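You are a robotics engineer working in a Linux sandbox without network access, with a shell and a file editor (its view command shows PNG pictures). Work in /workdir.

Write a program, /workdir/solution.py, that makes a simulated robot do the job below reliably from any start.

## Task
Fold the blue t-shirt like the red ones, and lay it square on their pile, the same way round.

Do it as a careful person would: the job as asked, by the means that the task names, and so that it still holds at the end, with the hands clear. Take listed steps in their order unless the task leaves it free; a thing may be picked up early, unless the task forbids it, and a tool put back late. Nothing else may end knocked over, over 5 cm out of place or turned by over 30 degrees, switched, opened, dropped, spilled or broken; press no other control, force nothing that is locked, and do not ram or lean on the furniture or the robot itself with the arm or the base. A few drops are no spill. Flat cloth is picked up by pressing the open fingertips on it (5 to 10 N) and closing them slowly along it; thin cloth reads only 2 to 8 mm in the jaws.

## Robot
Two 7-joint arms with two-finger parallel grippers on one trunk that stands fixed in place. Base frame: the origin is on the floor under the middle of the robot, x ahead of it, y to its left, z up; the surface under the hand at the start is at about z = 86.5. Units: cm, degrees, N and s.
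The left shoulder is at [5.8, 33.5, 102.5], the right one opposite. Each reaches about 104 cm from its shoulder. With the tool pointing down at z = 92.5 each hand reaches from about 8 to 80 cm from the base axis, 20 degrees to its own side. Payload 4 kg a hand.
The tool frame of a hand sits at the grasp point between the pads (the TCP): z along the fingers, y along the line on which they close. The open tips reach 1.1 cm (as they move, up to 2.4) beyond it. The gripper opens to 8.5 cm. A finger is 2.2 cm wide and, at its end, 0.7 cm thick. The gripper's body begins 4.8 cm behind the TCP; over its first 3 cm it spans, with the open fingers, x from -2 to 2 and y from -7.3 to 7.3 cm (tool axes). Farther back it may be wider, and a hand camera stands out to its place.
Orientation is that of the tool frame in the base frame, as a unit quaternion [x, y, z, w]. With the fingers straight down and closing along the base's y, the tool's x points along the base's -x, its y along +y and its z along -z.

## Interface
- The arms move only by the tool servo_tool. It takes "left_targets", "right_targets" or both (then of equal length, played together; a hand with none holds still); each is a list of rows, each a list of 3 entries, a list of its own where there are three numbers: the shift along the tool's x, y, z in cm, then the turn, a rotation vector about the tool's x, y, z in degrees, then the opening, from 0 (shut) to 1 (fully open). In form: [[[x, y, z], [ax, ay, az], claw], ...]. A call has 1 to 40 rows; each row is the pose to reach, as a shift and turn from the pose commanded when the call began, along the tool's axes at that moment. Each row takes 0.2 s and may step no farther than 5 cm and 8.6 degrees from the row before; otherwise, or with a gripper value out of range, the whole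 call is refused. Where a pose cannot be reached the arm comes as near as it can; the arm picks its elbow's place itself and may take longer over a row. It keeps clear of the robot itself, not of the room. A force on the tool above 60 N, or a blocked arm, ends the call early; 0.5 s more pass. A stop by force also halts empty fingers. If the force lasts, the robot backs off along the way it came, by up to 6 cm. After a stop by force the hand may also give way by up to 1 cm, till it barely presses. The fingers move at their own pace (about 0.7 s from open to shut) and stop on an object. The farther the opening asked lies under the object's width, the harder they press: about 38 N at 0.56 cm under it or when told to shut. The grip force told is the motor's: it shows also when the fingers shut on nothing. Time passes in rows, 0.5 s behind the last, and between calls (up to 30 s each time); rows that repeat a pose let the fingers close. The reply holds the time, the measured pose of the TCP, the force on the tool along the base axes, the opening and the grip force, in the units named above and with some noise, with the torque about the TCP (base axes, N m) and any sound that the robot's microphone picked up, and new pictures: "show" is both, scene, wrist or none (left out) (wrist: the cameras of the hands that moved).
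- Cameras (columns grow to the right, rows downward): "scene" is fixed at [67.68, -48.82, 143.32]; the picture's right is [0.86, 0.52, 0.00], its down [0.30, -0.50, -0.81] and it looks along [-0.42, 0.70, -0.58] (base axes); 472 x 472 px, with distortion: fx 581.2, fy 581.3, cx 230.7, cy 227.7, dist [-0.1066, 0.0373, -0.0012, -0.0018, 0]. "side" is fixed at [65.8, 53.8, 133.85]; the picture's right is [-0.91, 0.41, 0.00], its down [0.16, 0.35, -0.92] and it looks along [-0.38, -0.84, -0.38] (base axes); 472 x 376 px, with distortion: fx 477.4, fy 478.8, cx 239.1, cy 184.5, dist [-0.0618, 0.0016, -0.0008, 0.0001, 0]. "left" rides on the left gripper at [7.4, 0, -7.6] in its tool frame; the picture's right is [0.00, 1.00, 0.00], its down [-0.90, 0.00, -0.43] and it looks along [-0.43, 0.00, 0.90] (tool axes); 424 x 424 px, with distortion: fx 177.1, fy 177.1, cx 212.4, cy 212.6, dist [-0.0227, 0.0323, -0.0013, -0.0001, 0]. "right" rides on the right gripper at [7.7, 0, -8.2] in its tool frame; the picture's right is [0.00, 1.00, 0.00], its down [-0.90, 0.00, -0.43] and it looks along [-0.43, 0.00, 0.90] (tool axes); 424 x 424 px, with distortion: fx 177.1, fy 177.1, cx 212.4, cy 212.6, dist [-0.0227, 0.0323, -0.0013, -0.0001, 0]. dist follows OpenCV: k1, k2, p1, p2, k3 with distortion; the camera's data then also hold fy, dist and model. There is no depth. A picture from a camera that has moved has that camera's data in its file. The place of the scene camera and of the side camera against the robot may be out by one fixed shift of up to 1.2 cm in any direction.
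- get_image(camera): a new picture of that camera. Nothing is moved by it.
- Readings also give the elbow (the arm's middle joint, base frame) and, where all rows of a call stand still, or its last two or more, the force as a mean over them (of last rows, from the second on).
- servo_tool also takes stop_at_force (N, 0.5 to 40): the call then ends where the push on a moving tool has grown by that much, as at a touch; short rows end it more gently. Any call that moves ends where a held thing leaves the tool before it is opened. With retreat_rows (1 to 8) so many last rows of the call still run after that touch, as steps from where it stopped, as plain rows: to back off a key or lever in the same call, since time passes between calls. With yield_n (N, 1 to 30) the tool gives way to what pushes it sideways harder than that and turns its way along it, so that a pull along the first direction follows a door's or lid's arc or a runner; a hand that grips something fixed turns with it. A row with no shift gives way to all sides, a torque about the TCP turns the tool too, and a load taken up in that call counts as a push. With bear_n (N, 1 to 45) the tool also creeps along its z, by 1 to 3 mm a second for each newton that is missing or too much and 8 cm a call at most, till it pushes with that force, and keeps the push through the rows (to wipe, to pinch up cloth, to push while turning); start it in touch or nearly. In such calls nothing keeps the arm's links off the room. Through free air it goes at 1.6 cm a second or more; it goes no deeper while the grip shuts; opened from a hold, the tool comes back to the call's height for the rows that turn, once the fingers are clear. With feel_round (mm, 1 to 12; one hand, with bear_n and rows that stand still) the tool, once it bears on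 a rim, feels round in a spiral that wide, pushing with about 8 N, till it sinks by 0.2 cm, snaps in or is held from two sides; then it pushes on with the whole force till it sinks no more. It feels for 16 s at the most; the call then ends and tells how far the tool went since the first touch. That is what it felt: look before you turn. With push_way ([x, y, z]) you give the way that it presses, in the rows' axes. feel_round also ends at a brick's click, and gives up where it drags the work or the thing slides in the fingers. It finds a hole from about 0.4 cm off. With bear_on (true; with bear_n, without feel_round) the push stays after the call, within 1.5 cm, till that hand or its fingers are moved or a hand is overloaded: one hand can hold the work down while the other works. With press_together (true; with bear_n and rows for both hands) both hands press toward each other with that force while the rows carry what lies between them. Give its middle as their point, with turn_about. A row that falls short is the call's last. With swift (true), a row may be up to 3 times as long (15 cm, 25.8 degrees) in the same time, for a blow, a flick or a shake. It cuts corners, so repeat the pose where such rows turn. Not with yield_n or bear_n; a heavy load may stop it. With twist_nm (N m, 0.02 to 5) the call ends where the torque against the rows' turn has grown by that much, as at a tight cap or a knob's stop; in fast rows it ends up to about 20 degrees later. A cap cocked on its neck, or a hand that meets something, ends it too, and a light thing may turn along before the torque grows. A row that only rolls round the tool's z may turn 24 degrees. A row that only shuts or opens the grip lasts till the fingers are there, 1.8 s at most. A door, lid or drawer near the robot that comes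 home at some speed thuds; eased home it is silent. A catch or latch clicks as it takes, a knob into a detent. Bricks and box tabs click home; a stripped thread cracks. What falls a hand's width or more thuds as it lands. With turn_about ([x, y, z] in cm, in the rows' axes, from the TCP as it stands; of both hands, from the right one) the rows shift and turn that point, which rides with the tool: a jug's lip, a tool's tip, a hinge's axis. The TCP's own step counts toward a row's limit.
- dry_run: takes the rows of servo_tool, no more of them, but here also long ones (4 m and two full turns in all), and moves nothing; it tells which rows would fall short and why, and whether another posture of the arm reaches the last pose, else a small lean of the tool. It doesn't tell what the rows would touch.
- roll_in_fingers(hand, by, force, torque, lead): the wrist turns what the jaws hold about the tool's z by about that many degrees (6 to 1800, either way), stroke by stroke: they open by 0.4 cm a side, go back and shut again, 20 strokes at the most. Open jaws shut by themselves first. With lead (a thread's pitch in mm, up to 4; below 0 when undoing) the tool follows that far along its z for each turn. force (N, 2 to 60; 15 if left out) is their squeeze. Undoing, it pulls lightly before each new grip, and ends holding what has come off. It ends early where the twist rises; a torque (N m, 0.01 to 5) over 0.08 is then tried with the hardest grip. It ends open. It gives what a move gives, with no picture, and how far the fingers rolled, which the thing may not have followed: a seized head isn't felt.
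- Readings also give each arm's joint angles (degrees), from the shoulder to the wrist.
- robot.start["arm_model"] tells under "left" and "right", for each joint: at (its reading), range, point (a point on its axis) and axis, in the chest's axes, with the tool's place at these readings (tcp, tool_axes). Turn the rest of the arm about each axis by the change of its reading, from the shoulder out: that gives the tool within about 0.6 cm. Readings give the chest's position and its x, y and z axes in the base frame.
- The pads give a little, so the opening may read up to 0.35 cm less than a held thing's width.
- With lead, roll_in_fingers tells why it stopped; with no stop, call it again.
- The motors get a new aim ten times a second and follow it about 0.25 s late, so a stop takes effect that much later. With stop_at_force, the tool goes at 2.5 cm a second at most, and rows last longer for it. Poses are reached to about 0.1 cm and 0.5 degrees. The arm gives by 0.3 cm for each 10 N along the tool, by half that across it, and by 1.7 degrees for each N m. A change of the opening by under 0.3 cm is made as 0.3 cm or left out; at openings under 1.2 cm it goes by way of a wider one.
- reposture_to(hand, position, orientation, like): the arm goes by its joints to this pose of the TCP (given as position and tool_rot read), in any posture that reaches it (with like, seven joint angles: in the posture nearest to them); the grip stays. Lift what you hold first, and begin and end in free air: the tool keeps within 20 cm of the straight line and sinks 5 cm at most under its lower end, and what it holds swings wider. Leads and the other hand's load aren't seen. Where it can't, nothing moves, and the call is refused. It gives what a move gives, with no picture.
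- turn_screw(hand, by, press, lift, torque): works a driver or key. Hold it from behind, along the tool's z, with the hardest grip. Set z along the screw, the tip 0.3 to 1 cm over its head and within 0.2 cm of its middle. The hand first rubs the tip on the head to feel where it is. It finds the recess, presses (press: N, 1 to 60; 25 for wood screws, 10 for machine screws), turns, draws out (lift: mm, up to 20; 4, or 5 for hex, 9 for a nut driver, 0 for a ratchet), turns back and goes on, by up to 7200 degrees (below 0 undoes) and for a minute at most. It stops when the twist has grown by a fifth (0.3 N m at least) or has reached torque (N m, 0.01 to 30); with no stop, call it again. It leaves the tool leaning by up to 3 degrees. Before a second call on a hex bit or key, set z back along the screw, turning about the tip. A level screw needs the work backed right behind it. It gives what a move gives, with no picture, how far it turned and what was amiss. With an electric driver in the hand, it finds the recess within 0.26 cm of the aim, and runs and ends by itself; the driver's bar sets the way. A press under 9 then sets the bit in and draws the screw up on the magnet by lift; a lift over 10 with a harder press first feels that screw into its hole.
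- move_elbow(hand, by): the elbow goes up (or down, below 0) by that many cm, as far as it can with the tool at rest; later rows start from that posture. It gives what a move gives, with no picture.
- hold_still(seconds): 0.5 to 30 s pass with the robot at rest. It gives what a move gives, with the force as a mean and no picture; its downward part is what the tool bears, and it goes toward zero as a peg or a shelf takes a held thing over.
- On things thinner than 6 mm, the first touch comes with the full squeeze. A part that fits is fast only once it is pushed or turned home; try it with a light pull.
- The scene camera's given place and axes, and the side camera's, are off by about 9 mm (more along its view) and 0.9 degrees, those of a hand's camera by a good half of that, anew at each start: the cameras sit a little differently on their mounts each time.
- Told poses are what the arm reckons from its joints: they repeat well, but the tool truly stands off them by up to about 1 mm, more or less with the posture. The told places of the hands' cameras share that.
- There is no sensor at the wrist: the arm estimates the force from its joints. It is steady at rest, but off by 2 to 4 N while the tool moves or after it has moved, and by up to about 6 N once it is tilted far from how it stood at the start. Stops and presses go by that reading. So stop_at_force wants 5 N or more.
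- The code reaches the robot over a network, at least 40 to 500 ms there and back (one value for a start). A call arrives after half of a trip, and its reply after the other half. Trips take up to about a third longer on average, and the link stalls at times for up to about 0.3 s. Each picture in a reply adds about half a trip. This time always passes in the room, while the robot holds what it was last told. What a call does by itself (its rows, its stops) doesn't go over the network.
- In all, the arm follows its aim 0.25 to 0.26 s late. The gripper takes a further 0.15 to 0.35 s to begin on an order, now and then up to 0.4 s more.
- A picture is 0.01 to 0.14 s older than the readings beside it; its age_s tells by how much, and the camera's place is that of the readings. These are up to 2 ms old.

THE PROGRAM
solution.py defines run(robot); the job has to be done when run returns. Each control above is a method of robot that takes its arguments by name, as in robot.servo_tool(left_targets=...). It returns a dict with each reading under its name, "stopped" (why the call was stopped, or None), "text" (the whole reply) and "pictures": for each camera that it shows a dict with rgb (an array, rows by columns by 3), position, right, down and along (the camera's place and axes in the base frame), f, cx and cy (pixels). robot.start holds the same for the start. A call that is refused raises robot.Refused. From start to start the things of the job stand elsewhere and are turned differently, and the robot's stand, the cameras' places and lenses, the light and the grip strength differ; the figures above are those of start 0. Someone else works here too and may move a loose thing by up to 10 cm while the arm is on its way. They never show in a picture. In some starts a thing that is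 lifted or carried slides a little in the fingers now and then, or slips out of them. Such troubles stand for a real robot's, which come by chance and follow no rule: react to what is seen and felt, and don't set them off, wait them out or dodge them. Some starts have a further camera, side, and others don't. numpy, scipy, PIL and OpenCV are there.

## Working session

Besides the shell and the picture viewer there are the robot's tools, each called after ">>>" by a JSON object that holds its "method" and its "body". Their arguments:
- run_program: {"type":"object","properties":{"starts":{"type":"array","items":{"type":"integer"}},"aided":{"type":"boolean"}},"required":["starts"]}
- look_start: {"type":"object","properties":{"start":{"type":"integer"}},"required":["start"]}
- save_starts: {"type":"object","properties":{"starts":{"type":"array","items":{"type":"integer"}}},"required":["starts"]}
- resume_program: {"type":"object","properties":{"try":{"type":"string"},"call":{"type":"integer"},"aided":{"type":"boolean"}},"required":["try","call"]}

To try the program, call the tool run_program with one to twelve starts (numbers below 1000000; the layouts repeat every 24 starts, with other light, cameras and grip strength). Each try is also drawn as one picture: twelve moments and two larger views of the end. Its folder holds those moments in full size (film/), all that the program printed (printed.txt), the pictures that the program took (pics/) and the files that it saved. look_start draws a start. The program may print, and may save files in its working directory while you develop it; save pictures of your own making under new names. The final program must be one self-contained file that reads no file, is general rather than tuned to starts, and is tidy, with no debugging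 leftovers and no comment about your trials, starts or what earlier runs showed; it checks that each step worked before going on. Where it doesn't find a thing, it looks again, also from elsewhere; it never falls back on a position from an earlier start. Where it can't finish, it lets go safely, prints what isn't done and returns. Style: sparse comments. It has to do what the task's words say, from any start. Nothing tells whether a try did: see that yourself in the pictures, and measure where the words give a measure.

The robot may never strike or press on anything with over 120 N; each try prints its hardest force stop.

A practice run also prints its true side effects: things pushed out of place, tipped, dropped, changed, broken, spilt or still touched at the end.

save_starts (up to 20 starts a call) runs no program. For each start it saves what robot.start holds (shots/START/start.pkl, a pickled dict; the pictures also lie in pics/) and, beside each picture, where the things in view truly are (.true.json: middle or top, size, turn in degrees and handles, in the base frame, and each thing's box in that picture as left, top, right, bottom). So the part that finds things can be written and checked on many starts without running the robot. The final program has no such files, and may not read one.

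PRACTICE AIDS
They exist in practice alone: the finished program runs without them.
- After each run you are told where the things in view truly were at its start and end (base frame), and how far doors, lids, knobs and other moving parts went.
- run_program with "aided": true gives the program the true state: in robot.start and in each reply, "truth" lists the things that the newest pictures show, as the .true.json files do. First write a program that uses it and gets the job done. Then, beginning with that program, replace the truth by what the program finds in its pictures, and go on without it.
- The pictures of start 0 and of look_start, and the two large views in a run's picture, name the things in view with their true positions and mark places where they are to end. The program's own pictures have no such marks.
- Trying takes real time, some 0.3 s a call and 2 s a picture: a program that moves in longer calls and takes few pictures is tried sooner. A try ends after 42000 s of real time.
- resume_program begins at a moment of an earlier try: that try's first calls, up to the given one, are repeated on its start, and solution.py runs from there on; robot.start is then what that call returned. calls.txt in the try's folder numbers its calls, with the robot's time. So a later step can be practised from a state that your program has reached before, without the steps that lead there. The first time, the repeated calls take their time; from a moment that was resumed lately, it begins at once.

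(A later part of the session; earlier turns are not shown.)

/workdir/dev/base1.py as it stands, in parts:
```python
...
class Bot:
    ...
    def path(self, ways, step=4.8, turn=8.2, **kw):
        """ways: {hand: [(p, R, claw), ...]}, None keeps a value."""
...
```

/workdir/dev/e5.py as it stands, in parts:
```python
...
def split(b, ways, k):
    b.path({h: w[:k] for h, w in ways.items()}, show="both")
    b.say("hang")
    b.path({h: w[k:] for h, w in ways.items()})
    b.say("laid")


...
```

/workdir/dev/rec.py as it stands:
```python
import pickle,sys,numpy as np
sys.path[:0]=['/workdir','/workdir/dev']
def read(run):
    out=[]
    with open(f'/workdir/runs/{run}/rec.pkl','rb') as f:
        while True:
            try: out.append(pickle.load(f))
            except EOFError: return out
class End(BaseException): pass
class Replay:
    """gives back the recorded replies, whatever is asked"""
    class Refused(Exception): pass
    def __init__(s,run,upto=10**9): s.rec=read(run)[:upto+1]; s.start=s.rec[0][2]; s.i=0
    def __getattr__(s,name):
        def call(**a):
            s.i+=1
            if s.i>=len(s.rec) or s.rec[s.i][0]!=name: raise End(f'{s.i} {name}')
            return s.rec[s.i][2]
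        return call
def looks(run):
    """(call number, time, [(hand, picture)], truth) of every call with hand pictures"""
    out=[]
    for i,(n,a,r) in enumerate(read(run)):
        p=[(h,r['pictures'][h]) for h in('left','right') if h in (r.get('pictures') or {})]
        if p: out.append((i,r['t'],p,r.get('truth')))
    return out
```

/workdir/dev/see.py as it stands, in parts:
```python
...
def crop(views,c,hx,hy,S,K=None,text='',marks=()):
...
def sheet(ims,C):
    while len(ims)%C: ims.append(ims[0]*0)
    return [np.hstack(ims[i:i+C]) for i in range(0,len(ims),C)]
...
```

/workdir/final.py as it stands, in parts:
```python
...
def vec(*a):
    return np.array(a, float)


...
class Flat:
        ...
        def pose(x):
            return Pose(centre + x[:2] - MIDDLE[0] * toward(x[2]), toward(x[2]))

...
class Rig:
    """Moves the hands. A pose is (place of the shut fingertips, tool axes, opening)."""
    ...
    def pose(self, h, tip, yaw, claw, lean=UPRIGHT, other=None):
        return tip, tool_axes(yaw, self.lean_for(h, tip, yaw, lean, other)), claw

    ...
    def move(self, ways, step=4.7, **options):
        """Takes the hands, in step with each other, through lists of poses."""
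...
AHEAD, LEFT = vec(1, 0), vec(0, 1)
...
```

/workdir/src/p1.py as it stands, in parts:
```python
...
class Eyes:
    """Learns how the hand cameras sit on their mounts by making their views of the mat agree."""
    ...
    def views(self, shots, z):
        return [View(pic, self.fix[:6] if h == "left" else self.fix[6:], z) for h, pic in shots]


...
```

View /workdir/tmp/a.png

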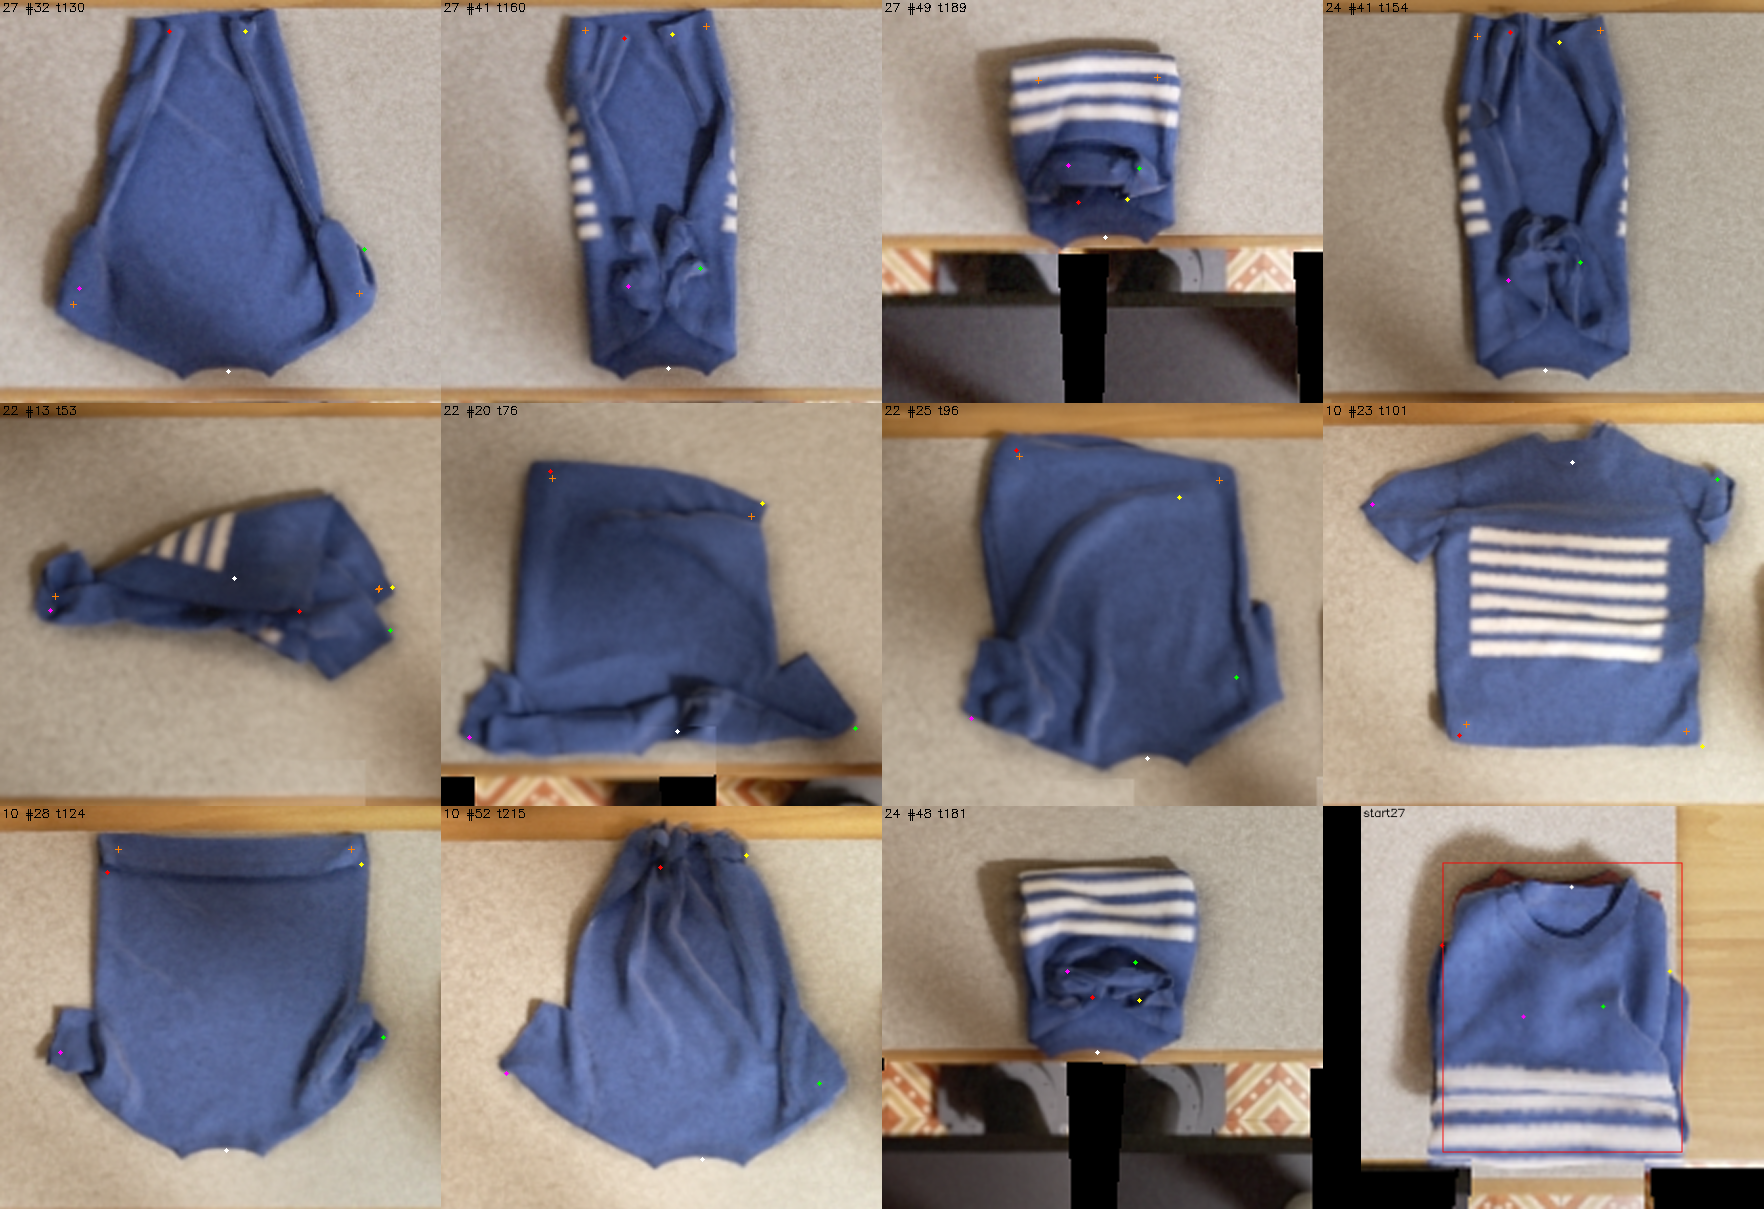

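View /workdir/runs/011_start27/film.png

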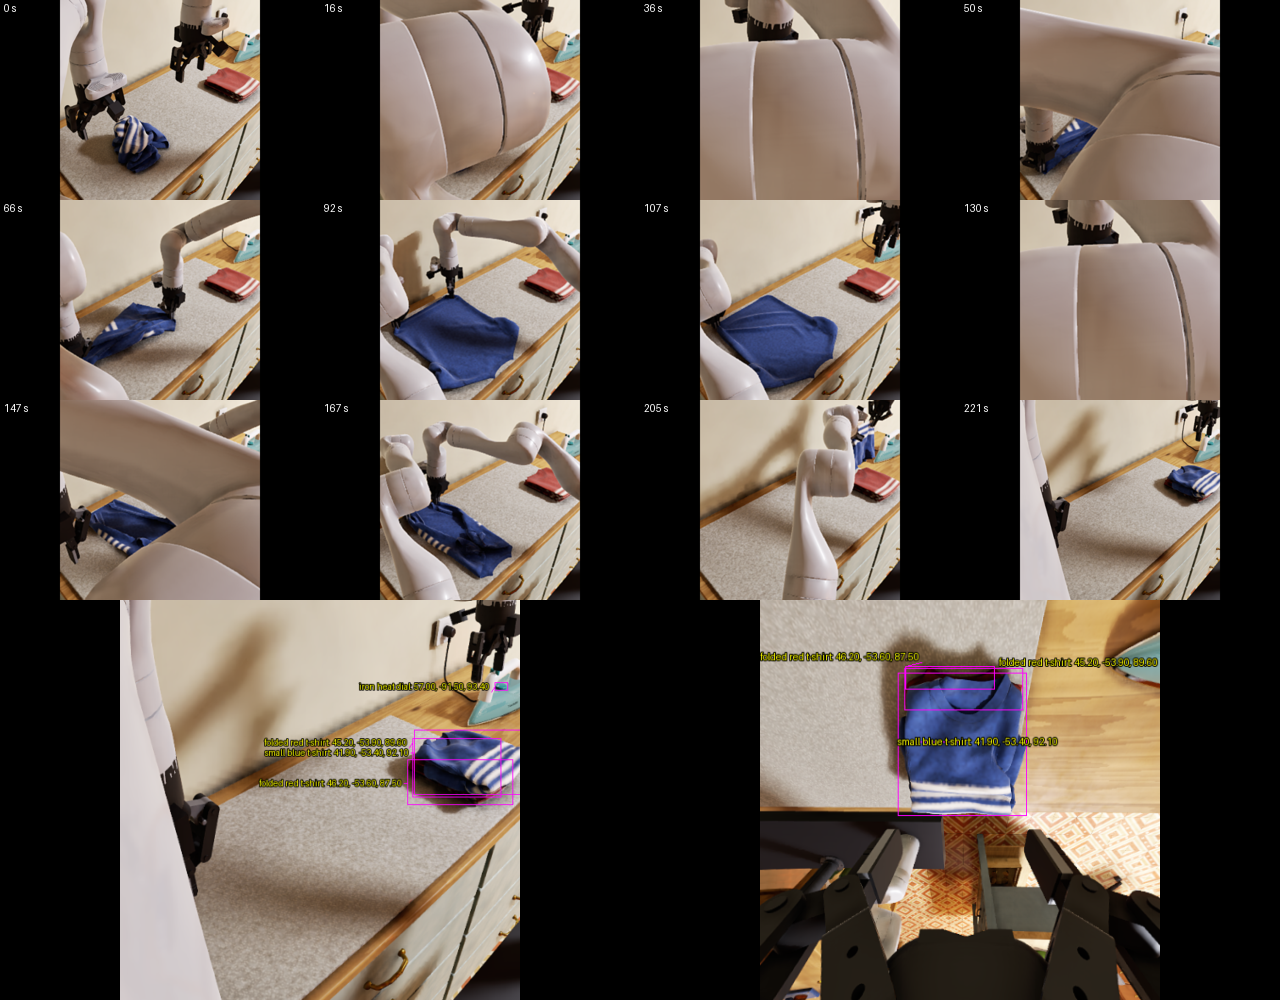

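```bash
cd /workdir; cat dev/e7.py; ls runs/009_start2 runs/009_start2/pics | head -60; cat runs/009_start2/printed.txt | cut -c1-220 | tail -40; ls tmp | tail -80
```

```text
def P3(xy, z):
    return V(xy[0], xy[1], z)


def nrm(v):
    return v / np.linalg.norm(v)


def grip_pose(h, xy, close, claw, z=TOP, least=0):
    best = None
    tip = P3(xy, z + 0.55)
    az = heading(tip - SHOULDER[h])
    for dev in range(-90, 91, 5):
        yaw = az + (close + dev + 90 - az + 90) % 180 - 90
        for tilt in range(least, 60, 2):
            R = tool(yaw, tilt, yaw)
            p = tip - tip_reach(claw) * R[:, 2] + [0, 0, 1.1 * abs(R[2, 0])]
            if reachable(h, p, R):
                cost = (dev / 20) ** 2 + (tilt / 25) ** 2
                if best is None or cost < best[0]:
                    best = (cost, p, R, yaw)
                break
    return best


def hold(h, tip, yaw, lean):
    """pose with the shut fingertips at tip, pointing as near to lean (a level vector, degrees) as reach allows"""
    out = nrm((tip - SHOULDER[h]) * [1, 1, 0])
    for more in range(0, 140, 2):
        v = lean + out * more
        R = tool(yaw, np.linalg.norm(v), heading(v))
        p = tip - 2.45 * R[:, 2]
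        if reachable(h, p, R):
            break
    return p, R


def grab2(b, grips, claw=0.45, z=TOP, least=0):
    ways, yaws, b.goal = {}, {}, {}
    for h, (xy, close) in grips.items():
        _, g, R, yaws[h] = grip_pose(h, xy, close, claw, z, least)
        b.goal[h] = g
        ways[h] = [(g + [0, 0, 8], R, claw), (g + [0, 0, 1.5], R, claw), (g, R, claw)]
    b.path(ways)
    b.pinch(grips)
    b.say("pinched")
    return yaws


def park(b, h):
    p = V(32, 40 if h == "left" else -40, 118)
    b.go(h, p, aim(h, p, 0))


def arc(h, A, B, yaw, rise, tilt, zend, n=6):
    d = nrm(P3(A - B, 0))
    way = []
    for a in np.linspace(0, np.pi, n + 1)[1:]:
        u = (1 - np.cos(a)) / 2
        tip = P3(A + (B - A) * u, TOP + 0.5 + rise * np.sin(a) + zend * u)
        way.append((*hold(h, tip, yaw, d * tilt * a / np.pi), 0))
    p, R, _ = way[-1]
    return way + [(p, R, 0), (p, R, 0.35), (p, R, 0.35), (p - 3 * R[:, 2] + [0, 0, 1], R, 0.35), (p - 3 * R[:, 2] + [0, 0, 6], R, 0.35)]


def peek(b, h, xy, z=118):
    p = P3(xy, z) - [12, 0, 0]
    R = tool(0, 15, 0)
    b.go(h, p, R if reachable(h, p, R) else aim(h, p, 0, 15), 1, show="both")
    b.say("peek")


def run(robot):
    b = Bot(robot)
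    b.mode = "pos"
    b.last = None
    cy = -2.3
    r = robot.dry_run(left_targets=[[[60, 0, 0], [0, 0, 0], 1], [[0, 40, 0], [0, 0, 0], 1]])
    print({k: v for k, v in r.items() if k not in ("pictures", "truth")}, file=open("dry.txt", "w"))
    for h, o, s, order in (("left", "right", 1, (0, 1)), ("right", "left", -1, (1, 0))):
        park(b, o)
        for k in order:
            A = (V(73, cy + s * 18.3), V(43.5, cy + s * 15.4))[k]
            B = V(A[0] + (0.5, -0.5)[k], 2 * (cy + s * 9.2) - A[1])
            y = grab2(b, {h: (A, 90)})[h]
            b.path({h: arc(h, A, B, y, 0.35 * np.linalg.norm(A - B), 30, 1.5)})
            peek(b, h, V(60, cy))
    park(b, "right")
    A = {"left": V(79, cy + 7.5), "right": V(79, cy - 7.5)}
    b.path({h: [(p := V(55, cy + s * 14, 112), aim(h, p, 0), 0.45)] for h, s in zip(HANDS, (1, -1))})
    ys = grab2(b, {h: (A[h], 90) for h in HANDS}, z=TOP + 0.2)
    b.path({h: arc(h, A[h], A[h] - [36, 0], ys[h], 13, 25, 2.5, 8) for h in HANDS})
    pics = b.view(62, cy)
    b.image("scene")
    b.image("side")
    whole, _ = find_shirt([View(pics[h], TOP + 2) for h in HANDS])
    P = points(whole)
    if robot.__class__.__name__ == "Fake":
        P = np.array([[40, -12], [62, 8]])
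    x1, yc = np.percentile(P[:, 0], 99.5), np.median(P[:, 1])
    print("package", P.min(0), P.max(0))
    pile = V(54.5, -54)
    for t in b.s["truth"]:
        if "red t" in t["name"] and t["centre"][2] > 89:
            pile = V(*t["centre"][:2])
    park(b, "left")
    h = "right"
    _, g, R, _ = grip_pose(h, V(x1 - 1.2, yc), 0, 0.6, TOP + 0.4)
    R = tool(90)
    g = V(x1 - 1.2, yc, TOP + 0.95 + tip_reach(0.6))
    b.goal = {h: g}
    b.path({h: [(g + [0, 0, 12], R, 0.6), (g + [0, 0, 3], R, 0.6), (g, R, 0.6)]})
    b.pinch([h], show="both")
    b.say("pinched")
    b.path({h: [(g + [-4, 0, 8], None, 0), (g + [-14, 0, 20], None, 0), (g + [-16, 0, 30], None, 0)]}, show="scene")
    b.image("side")
    b.say("hang")
    xf = pile[0] + 11.4
    b.path({h: [(V(50, -30, 121), tool(0), 0), (*hold(h, V(xf + 3, pile[1], 117.5), -90, V(0, 0, 0)), 0), (None, None, 0), (None, None, 0)]}, show="scene")
    b.say("over")
    way = []
    for s_, z, t in ((-2, 116, 0), (2, 111.5, 5), (16, 98, 25), (22, 93, 35)):
        way.append((*hold(h, V(xf - s_, pile[1], z), -90, V(t, 0, 0)), 0))
    p, R, _ = way[-1]
    b.path({h: way + [(p, R, 0), (p, R, 0.5), (p, R, 0.5), (p - 4 * R[:, 2], R, 0.5), (p - 4 * R[:, 2] + [0, 0, 8], R, 0.5)]}, step=3.5)
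    b.say("laid")
    peek(b, h, pile)
runs/009_start2:
calls.txt
dry.txt
film
film.png
log.txt
pics
printed.txt
solution.py

runs/009_start2/pics:
046_left.json
046_left.png
046_right.json
046_right.png
054_left.json
054_left.png
054_scene.json
054_scene.png
059_left.json
059_left.png
059_scene.json
059_scene.png
065_right.json
065_right.png
065_scene.json
065_scene.png
070_right.json
070_right.png
070_scene.json
070_scene.png
077_left.json
077_left.png
077_right.json
077_right.png
079_scene.json
079_scene.png
080_side.json
080_side.png
083_right.json
083_right.png
083_scene.json
083_scene.png
084_scene.json
084_scene.png
085_side.json
085_side.png
086_scene.json
086_scene.png
088_right.json
088_right.png
088_scene.json
088_scene.png
package [ 37.75 -12.25] [55.75 11.5 ]
a.png
b.png
cal.py
f.png
fk.txt
heap0.pkl
heap13.pkl
heap18.pkl
heap2.pkl
heap23.pkl
heap3.pkl
heap6.pkl
heap7.pkl
heap8.pkl
heap9.pkl
m0.png
m1.png
m2.png
m3.png
m4.png
m5.png
mont.py
o.py
t.py
t1.py
t2.py
t3.py
t4.py
t5.py
z.py
```

View /workdir/runs/009_start2/film.png

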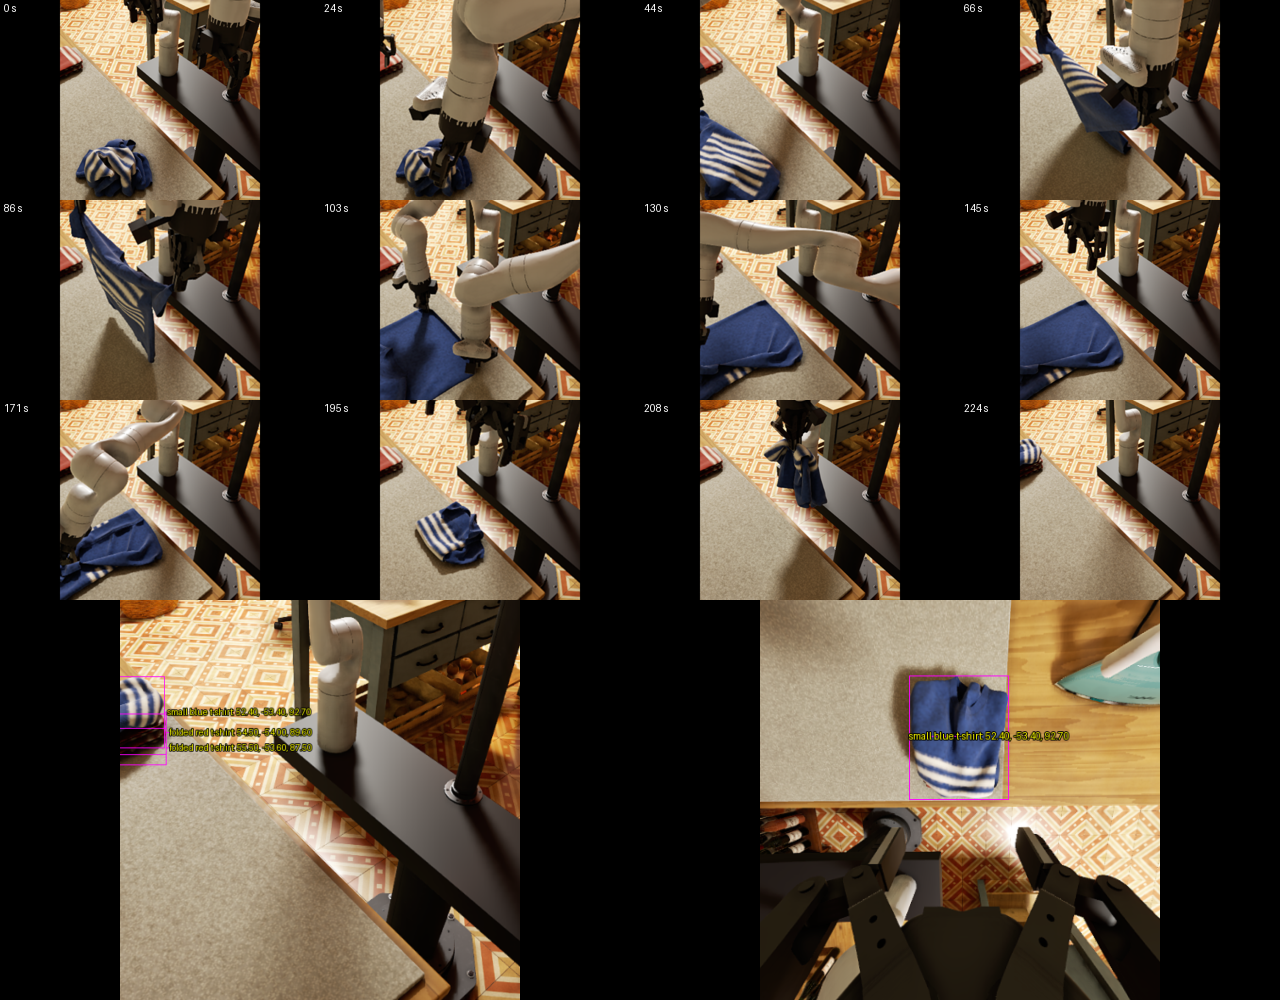

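```bash
cd /workdir; cat > tmp/o9.py <<'E'
import sys,json;sys.path[:0]=['/workdir/dev']
from see import *
def load(f):
    d=json.load(open(f+'.json')); d={k:(np.array(v) if isinstance(v,list) else v) for k,v in d.items()}; d['rgb']=cv2.imread(f+'.png')[...,::-1]; return d
E=Eyes();ims=[]
for names in (['046_left','046_right'],['054_left'],['059_left'],['065_right'],['070_right'],['077_left','077_right']):
    sh=[(n.split('_')[1],load('/workdir/runs/009_start2/pics/'+n)) for n in names]
    ims.append(crop(E.views(sh,87.3),vec(60,-2.3),26,26,2.2,None,names[0]))
cv2.imwrite('tmp/a.png',np.vstack(sheet(ims,3)))
E
python3 tmp/o9.py
```

```text
(no output)
```

View /workdir/tmp/a.png

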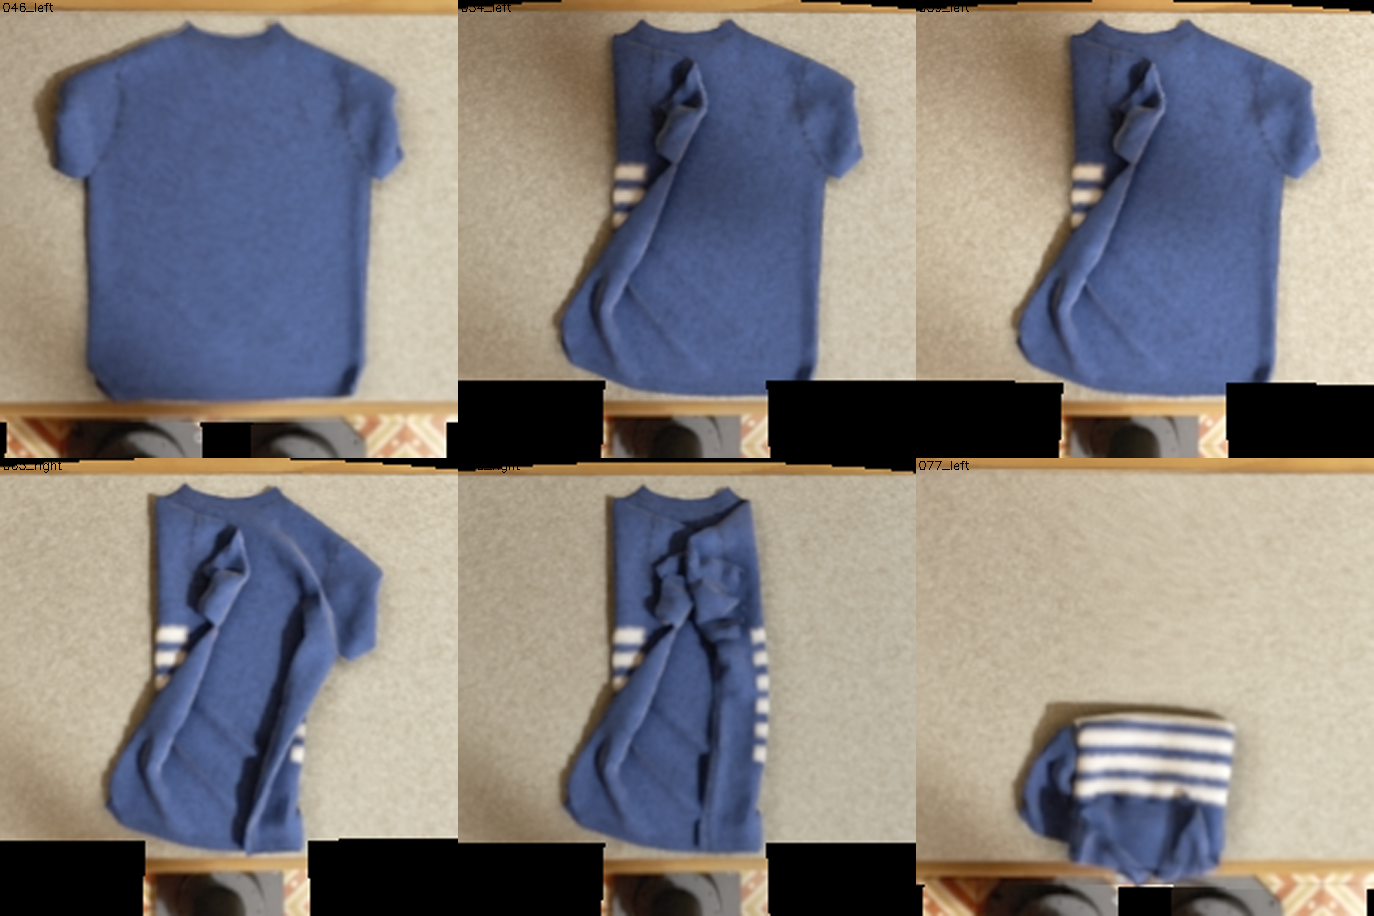

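```bash
cd /workdir; C=4 S=2.0 H=27 FLOW=1 python3 dev/see.py tmp/a.png 011_start27:55:135 011_start24:55:130; python3 - <<'E'
import sys;sys.path[:0]=['/workdir/dev']
import rec
for run in ('011_start27','011_start24'):
    for i,t,p,tr in rec.looks(run):
        for b in tr or []:
            if 'blue' in b['name']: print(run,i,t,b.get('top_z'),b.get('lies_open'),b.get('size'),b['centre'])
print(b)
E
```

```text
011_start27 0 0.0 98.3 0.21 None [48.2, 3.1, 90.0]
011_start27 3 17.7 98.3 0.21 None [48.2, 3.1, 90.0]
011_start27 4 21.1 98.3 0.21 None [48.2, 3.1, 90.0]
011_start27 5 25.9 98.3 0.21 None [48.2, 3.1, 90.0]
011_start27 6 29.2 98.3 0.21 None [48.2, 3.1, 90.0]
011_start27 7 31.4 98.3 0.21 None [48.2, 3.1, 90.0]
011_start27 8 35.9 98.3 0.21 None [48.2, 3.1, 90.0]
011_start27 13 58.0 92.2 0.39 None [55.1, 1.2, 87.9]
011_start27 18 77.3 90.2 0.71 None [44.5, 1.6, 87.1]
011_start27 23 99.4 89.9 0.9 None [51.2, -0.9, 87.0]
011_start27 32 130.3 89.9 0.75 None [52.2, -0.4, 87.3]
011_start27 41 159.5 90.3 0.54 None [52.2, -0.9, 87.3]
011_start27 46 178.6 91.8 0.28 None [41.8, -1.4, 87.9]
011_start27 48 184.6 91.8 0.28 None [41.8, -1.4, 87.9]
011_start27 49 189.3 91.8 0.28 None [41.8, -1.4, 87.9]
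011_start27 55 218.1 95.2 0.3 None [41.9, -53.4, 92.1]
011_start27 56 220.9 95.2 0.3 None [41.9, -53.4, 92.1]
011_start24 0 0.0 98.3 0.21 None [54.0, -6.5, 90.0]
011_start24 3 18.0 98.3 0.21 None [54.0, -6.5, 90.0]
011_start24 4 21.1 98.3 0.21 None [54.0, -6.5, 90.0]
011_start24 5 25.5 98.3 0.21 None [54.0, -6.5, 90.0]
011_start24 6 29.2 98.3 0.21 None [54.0, -6.5, 90.0]
011_start24 7 31.2 98.3 0.21 None [54.0, -6.5, 90.0]
011_start24 8 35.9 98.3 0.21 None [54.0, -6.5, 90.0]
011_start24 13 56.0 92.1 0.37 None [59.9, -2.9, 88.1]
011_start24 18 73.7 89.9 0.75 None [51.0, -1.9, 87.1]
011_start24 23 95.9 89.5 0.94 None [56.0, -4.9, 86.9]
011_start24 32 124.7 89.6 0.74 None [57.6, -4.6, 87.2]
011_start24 41 154.2 90.4 0.52 None [57.6, -4.5, 87.3]
011_start24 46 174.1 91.9 0.3 None [47.2, -5.1, 88.0]
011_start24 47 175.8 91.9 0.3 None [47.2, -5.1, 88.0]
011_start24 48 180.7 91.9 0.3 None [47.2, -5.1, 88.0]
011_start24 51 193.0 91.9 0.3 None [47.2, -5.1, 88.0]
011_start24 56 215.1 95.0 0.31 None [58.3, -7.1, 88.9]
011_start24 59 224.1 95.0 0.31 None [58.3, -7.1, 88.9]
011_start24 64 242.0 93.2 0.31 None [59.2, -10.5, 88.6]
011_start24 69 257.1 92.6 0.35 None [58.7, -10.9, 88.5]
011_start24 74 275.1 98.1 0.21 None [59.4, -5.0, 89.5]
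011_start24 77 283.8 98.1 0.21 None [59.4, -5.0, 89.5]
011_start24 82 297.8 95.6 0.24 None [57.2, -6.3, 89.1]
011_start24 85 306.9 95.6 0.24 None [57.2, -6.3, 89.1]
011_start24 90 320.9 93.9 0.26 None [59.1, -9.5, 88.8]
{'name': 'small blue t-shirt', 'centre': [59.1, -9.5, 88.8], 'corners': [[46.2, -11.4, 87.1], [64.9, -21.4, 86.7], [73.2, -8.2, 87.4], [55.6, 1.3, 87.5]], 'top_z': 93.9, 'own_corners': [[50.0, -13.2, 87.7], [47.7, -6.1, 87.6], [73.0, -9.5, 86.6], [53.1, -12.4, 86.6]], 'lies_open': 0.26, 'neck': [65.5, -19.9, 86.8]}
```

View /workdir/tmp/a.png

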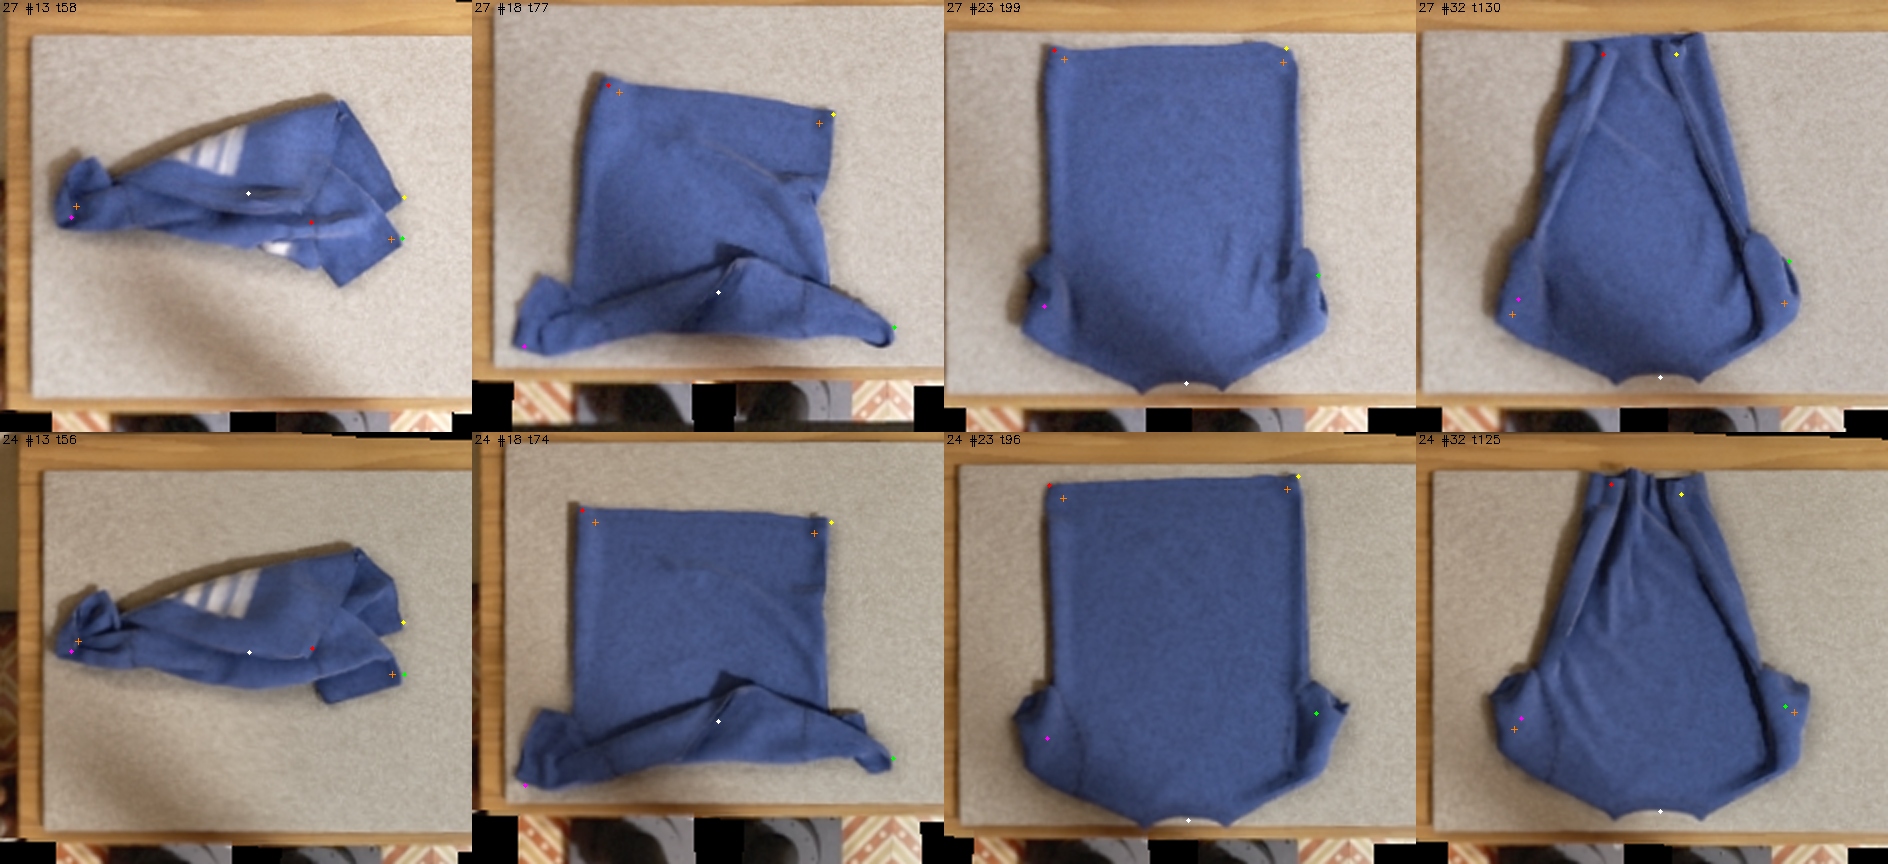

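```bash
cd /workdir; cat final.py > solution.py; cat >> solution.py <<'E'


def run(robot):
    rig = Rig(robot)
    r = rig.move({"right": [rig.pose("right", vec(38, -50, 128), 0.0, 1.0, 10 * AHEAD)]}, show="wrist")
    print([(t["name"][:10], t["centre"], t.get("turn")) for t in r["truth"] if "red" in t["name"]])
E
```

```text
(no output)
```

>>> {"method": "run_program", "body": {"starts": [0,48,6,7,8,9,12,18,19,20,21,23], "aided": true}}

```text
start 0: the program ran to its end; ended at 2 s after 1 calls; force stops 0; side effects: none; picture: runs/012_start0/film.png
truly, at the start (base frame, cm): small blue t-shirt middle [54.0, -6.5, 90.0], its own corners (two of the hem, then the upper outer ends) [[58.6, -6.8, 86.8], [54.7, -5.4, 86.6], [50.9, 1.5, 86.6], [54.0, -16.9, 86.6]], the middle of its top edge [48.5, -6.9, 87.1], 21% lying open
truly, at the end (base frame, cm): small blue t-shirt middle [54.0, -6.5, 90.0], its own corners (two of the hem, then the upper outer ends) [[58.6, -6.8, 86.8], [54.7, -5.4, 86.6], [50.9, 1.5, 86.6], [54.0, -16.9, 86.6]], the middle of its top edge [48.5, -6.9, 87.1], 21% lying open
[]

start 48: the program ran to its end; ended at 5 s after 1 calls; force stops 0; side effects: none; picture: runs/012_start48/film.png
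truly, at the start (base frame, cm): small blue t-shirt middle [54.0, -6.5, 90.0], its own corners (two of the hem, then the upper outer ends) [[58.6, -6.9, 86.8], [54.7, -5.4, 86.6], [50.9, 1.4, 86.6], [53.9, -17.0, 86.6]], the middle of its top edge [48.5, -6.9, 87.1], 21% lying open
truly, at the end (base frame, cm): small blue t-shirt middle [54.0, -6.5, 90.0], its own corners (two of the hem, then the upper outer ends) [[58.6, -6.9, 86.8], [54.7, -5.4, 86.6], [50.9, 1.4, 86.6], [53.9, -17.0, 86.6]], the middle of its top edge [48.5, -6.9, 87.1], 21% lying open
[]

start 6: the program ran to its end; ended at 5 s after 1 calls; force stops 0; side effects: none; picture: runs/012_start6/film.png
truly, at the start (base frame, cm): small blue t-shirt middle [42.4, -5.9, 90.0], its own corners (two of the hem, then the upper outer ends) [[46.8, -7.2, 86.8], [43.3, -5.0, 86.6], [41.0, 2.5, 86.6], [40.2, -16.1, 86.6]], the middle of its top edge [36.9, -5.1, 87.1], 21% lying open
truly, at the end (base frame, cm): small blue t-shirt middle [42.4, -5.9, 90.0], its own corners (two of the hem, then the upper outer ends) [[46.8, -7.2, 86.8], [43.3, -5.0, 86.6], [41.0, 2.5, 86.6], [40.2, -16.1, 86.6]], the middle of its top edge [36.9, -5.1, 87.1], 21% lying open; folded red t-shirt middle [40.2, -58.3, 89.6], turned -88.0 degrees; folded red t-shirt middle [41.3, -57.8, 87.5], turned -90.0 degrees
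[('folded red', [40.2, -58.3, 89.6], None), ('folded red', [41.3, -57.8, 87.5], None)]

start 7: the program ran to its end; ended at 5 s after 1 calls; force stops 0; side effects: none; picture: runs/012_start7/film.png
truly, at the start (base frame, cm): small blue t-shirt middle [58.6, 7.2, 90.0], its own corners (two of the hem, then the upper outer ends) [[62.6, 9.5, 86.8], [58.6, 8.5, 86.6], [51.6, 11.9, 86.6], [64.6, -1.4, 86.6]], the middle of its top edge [54.3, 3.7, 87.1], 21% lying open
truly, at the end (base frame, cm): small blue t-shirt middle [58.6, 7.2, 90.0], its own corners (two of the hem, then the upper outer ends) [[62.6, 9.5, 86.8], [58.6, 8.5, 86.6], [51.6, 11.9, 86.6], [64.6, -1.4, 86.6]], the middle of its top edge [54.3, 3.7, 87.1], 21% lying open
[]

start 8: the program ran to its end; ended at 5 s after 1 calls; force stops 0; side effects: none; picture: runs/012_start8/film.png
truly, at the start (base frame, cm): small blue t-shirt middle [56.5, 1.7, 90.0], its own corners (two of the hem, then the upper outer ends) [[61.1, 2.3, 86.8], [57.0, 2.9, 86.6], [51.8, 8.8, 86.6], [58.7, -8.5, 86.6]], the middle of its top edge [51.2, 0.1, 87.1], 20% lying open; top left linen drawer middle [56.8, -7.5, 69.2], slid to 0.0 (shut 0.0, open 32.8)
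truly, at the end (base frame, cm): small blue t-shirt middle [56.5, 1.7, 90.0], its own corners (two of the hem, then the upper outer ends) [[61.1, 2.3, 86.8], [57.0, 2.9, 86.6], [51.8, 8.8, 86.6], [58.7, -8.5, 86.6]], the middle of its top edge [51.2, 0.1, 87.1], 20% lying open; folded red t-shirt middle [54.9, -53.4, 89.6], turned -90.0 degrees
truly, parts that move: top left linen drawer slides from 0 (shut) to 328 (open) mm: 0 at the start, 0 to 0 on the way, 0 at the end
[('folded red', [54.9, -53.4, 89.6], None)]

start 9: the program ran to its end; ended at 5 s after 1 calls; force stops 0; side effects: none; picture: runs/012_start9/film.png
truly, at the start (base frame, cm): small blue t-shirt middle [51.3, -3.5, 90.0], its own corners (two of the hem, then the upper outer ends) [[55.8, -2.2, 86.8], [51.7, -2.2, 86.6], [45.7, 3.0, 86.6], [54.8, -13.3, 86.6]], the middle of its top edge [46.3, -5.7, 87.1], 21% lying open
truly, at the end (base frame, cm): small blue t-shirt middle [51.3, -3.5, 90.0], its own corners (two of the hem, then the upper outer ends) [[55.8, -2.2, 86.8], [51.7, -2.2, 86.6], [45.7, 3.0, 86.6], [54.8, -13.3, 86.6]], the middle of its top edge [46.3, -5.7, 87.1], 21% lying open; folded red t-shirt middle [50.6, -58.3, 89.6], turned -88.0 degrees
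[('folded red', [50.6, -58.3, 89.6], None)]

start 12: the program ran to its end; ended at 5 s after 1 calls; force stops 0; side effects: none; picture: runs/012_start12/film.png
truly, at the start (base frame, cm): small blue t-shirt middle [58.8, 6.4, 90.0], its own corners (two of the hem, then the upper outer ends) [[62.8, 8.6, 86.8], [58.8, 7.7, 86.6], [51.8, 11.3, 86.6], [64.5, -2.4, 86.6]], the middle of its top edge [54.4, 3.0, 87.1], 21% lying open
truly, at the end (base frame, cm): small blue t-shirt middle [58.8, 6.4, 90.0], its own corners (two of the hem, then the upper outer ends) [[62.8, 8.6, 86.8], [58.8, 7.7, 86.6], [51.8, 11.3, 86.6], [64.5, -2.4, 86.6]], the middle of its top edge [54.4, 3.0, 87.1], 21% lying open
[]

start 18: the program ran to its end; ended at 2 s after 1 calls; force stops 0; side effects: none; picture: runs/012_start18/film.png
truly, at the start (base frame, cm): small blue t-shirt middle [57.6, -4.8, 90.0], its own corners (two of the hem, then the upper outer ends) [[62.1, -3.8, 86.8], [57.9, -3.5, 86.6], [52.3, 1.9, 86.6], [60.6, -14.8, 86.6]], the middle of its top edge [52.4, -6.8, 87.1], 21% lying open; top left linen drawer middle [51.8, -12.5, 69.2], slid to 0.0 (shut 0.0, open 32.8)
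truly, at the end (base frame, cm): small blue t-shirt middle [57.6, -4.8, 90.0], its own corners (two of the hem, then the upper outer ends) [[62.1, -3.8, 86.8], [57.9, -3.5, 86.6], [52.3, 1.9, 86.6], [60.6, -14.8, 86.6]], the middle of its top edge [52.4, -6.8, 87.1], 21% lying open; folded red t-shirt middle [49.0, -58.7, 89.6], turned -89.0 degrees; folded red t-shirt middle [50.0, -58.3, 87.5], turned -92.0 degrees
truly, parts that move: top left linen drawer slides from 0 (shut) to 328 (open) mm: 0 at the start, 0 to 0 on the way, 0 at the end
[('folded red', [49.0, -58.7, 89.6], None), ('folded red', [50.0, -58.3, 87.5], None)]

start 19: the program ran to its end; ended at 5 s after 1 calls; force stops 0; side effects: none; picture: runs/012_start19/film.png
truly, at the start (base frame, cm): small blue t-shirt middle [54.8, -5.8, 90.0], its own corners (two of the hem, then the upper outer ends) [[59.4, -5.2, 86.8], [55.3, -4.6, 86.6], [50.1, 1.3, 86.6], [57.0, -16.1, 86.6]], the middle of its top edge [49.5, -7.4, 87.1], 21% lying open; top left linen drawer middle [51.8, -12.5, 69.2], slid to 0.0 (shut 0.0, open 32.8)
truly, at the end (base frame, cm): small blue t-shirt middle [54.8, -5.8, 90.0], its own corners (two of the hem, then the upper outer ends) [[59.4, -5.2, 86.8], [55.3, -4.6, 86.6], [50.1, 1.3, 86.6], [57.0, -16.1, 86.6]], the middle of its top edge [49.5, -7.4, 87.1], 21% lying open; folded red t-shirt middle [49.5, -59.0, 89.6], turned -89.0 degrees
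truly, parts that move: top left linen drawer slides from 0 (shut) to 328 (open) mm: 0 at the start, 0 to 0 on the way, 0 at the end
[('folded red', [49.5, -59.0, 89.6], None)]

start 20: the program ran to its end; ended at 2 s after 1 calls; force stops 0; side effects: none; picture: runs/012_start20/film.png
truly, at the start (base frame, cm): small blue t-shirt middle [53.8, -7.1, 90.0], its own corners (two of the hem, then the upper outer ends) [[58.2, -5.9, 86.8], [54.1, -5.8, 86.6], [48.2, -0.6, 86.6], [57.1, -17.0, 86.6]], the middle of its top edge [48.7, -9.3, 87.1], 21% lying open
truly, at the end (base frame, cm): small blue t-shirt middle [53.8, -7.1, 90.0], its own corners (two of the hem, then the upper outer ends) [[58.2, -5.9, 86.8], [54.1, -5.8, 86.6], [48.2, -0.6, 86.6], [57.1, -17.0, 86.6]], the middle of its top edge [48.7, -9.3, 87.1], 21% lying open; folded red t-shirt middle [49.5, -59.0, 89.6], turned -89.0 degrees; folded red t-shirt middle [50.5, -58.6, 87.5], turned -91.0 degrees
[('folded red', [49.5, -59.0, 89.6], None), ('folded red', [50.5, -58.6, 87.5], None)]

start 21: the program ran to its end; ended at 3 s after 1 calls; force stops 0; side effects: none; picture: runs/012_start21/film.png
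truly, at the start (base frame, cm): small blue t-shirt middle [55.0, 2.4, 90.0], its own corners (two of the hem, then the upper outer ends) [[59.4, 3.9, 86.8], [55.2, 3.7, 86.6], [49.0, 8.5, 86.6], [59.1, -7.2, 86.6]], the middle of its top edge [50.1, -0.1, 87.1], 20% lying open; top left linen drawer middle [51.8, -12.5, 69.2], slid to 0.0 (shut 0.0, open 32.8)
truly, at the end (base frame, cm): small blue t-shirt middle [55.0, 2.4, 90.0], its own corners (two of the hem, then the upper outer ends) [[59.4, 3.9, 86.8], [55.2, 3.7, 86.6], [49.0, 8.5, 86.6], [59.1, -7.2, 86.6]], the middle of its top edge [50.1, -0.1, 87.1], 20% lying open; folded red t-shirt middle [49.5, -59.0, 89.6], turned -89.0 degrees; folded red t-shirt middle [50.5, -58.6, 87.5], turned -91.0 degrees
truly, parts that move: top left linen drawer slides from 0 (shut) to 328 (open) mm: 0 at the start, 0 to 0 on the way, 0 at the end
[('folded red', [49.5, -59.0, 89.6], None), ('folded red', [50.5, -58.6, 87.5], None)]

start 23: the program ran to its end; ended at 3 s after 1 calls; force stops 0; side effects: none; picture: runs/012_start23/film.png
truly, at the start (base frame, cm): small blue t-shirt middle [52.6, 17.4, 90.0], its own corners (two of the hem, then the upper outer ends) [[57.0, 16.1, 86.8], [53.5, 18.3, 86.6], [51.2, 25.8, 86.6], [50.3, 7.2, 86.6]], the middle of its top edge [47.1, 18.2, 87.1], 20% lying open
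truly, at the end (base frame, cm): small blue t-shirt middle [52.6, 17.4, 90.0], its own corners (two of the hem, then the upper outer ends) [[57.0, 16.1, 86.8], [53.5, 18.3, 86.6], [51.2, 25.8, 86.6], [50.3, 7.2, 86.6]], the middle of its top edge [47.1, 18.2, 87.1], 20% lying open
[]
```

```bash
cd /workdir; python3 - <<'E'
import cv2,numpy as np,glob
ims=[]
for n in (0,48,7,12,23,9):
    f=sorted(glob.glob(f'runs/012_start{n}/pics/*right.png'))[-1]; im=cv2.imread(f); cv2.putText(im,str(n),(5,20),0,0.7,(0,0,255),2); ims.append(im)
cv2.imwrite('tmp/a.png',np.vstack([np.hstack(ims[:3]),np.hstack(ims[3:])]))
E
```

```text
(no output)
```

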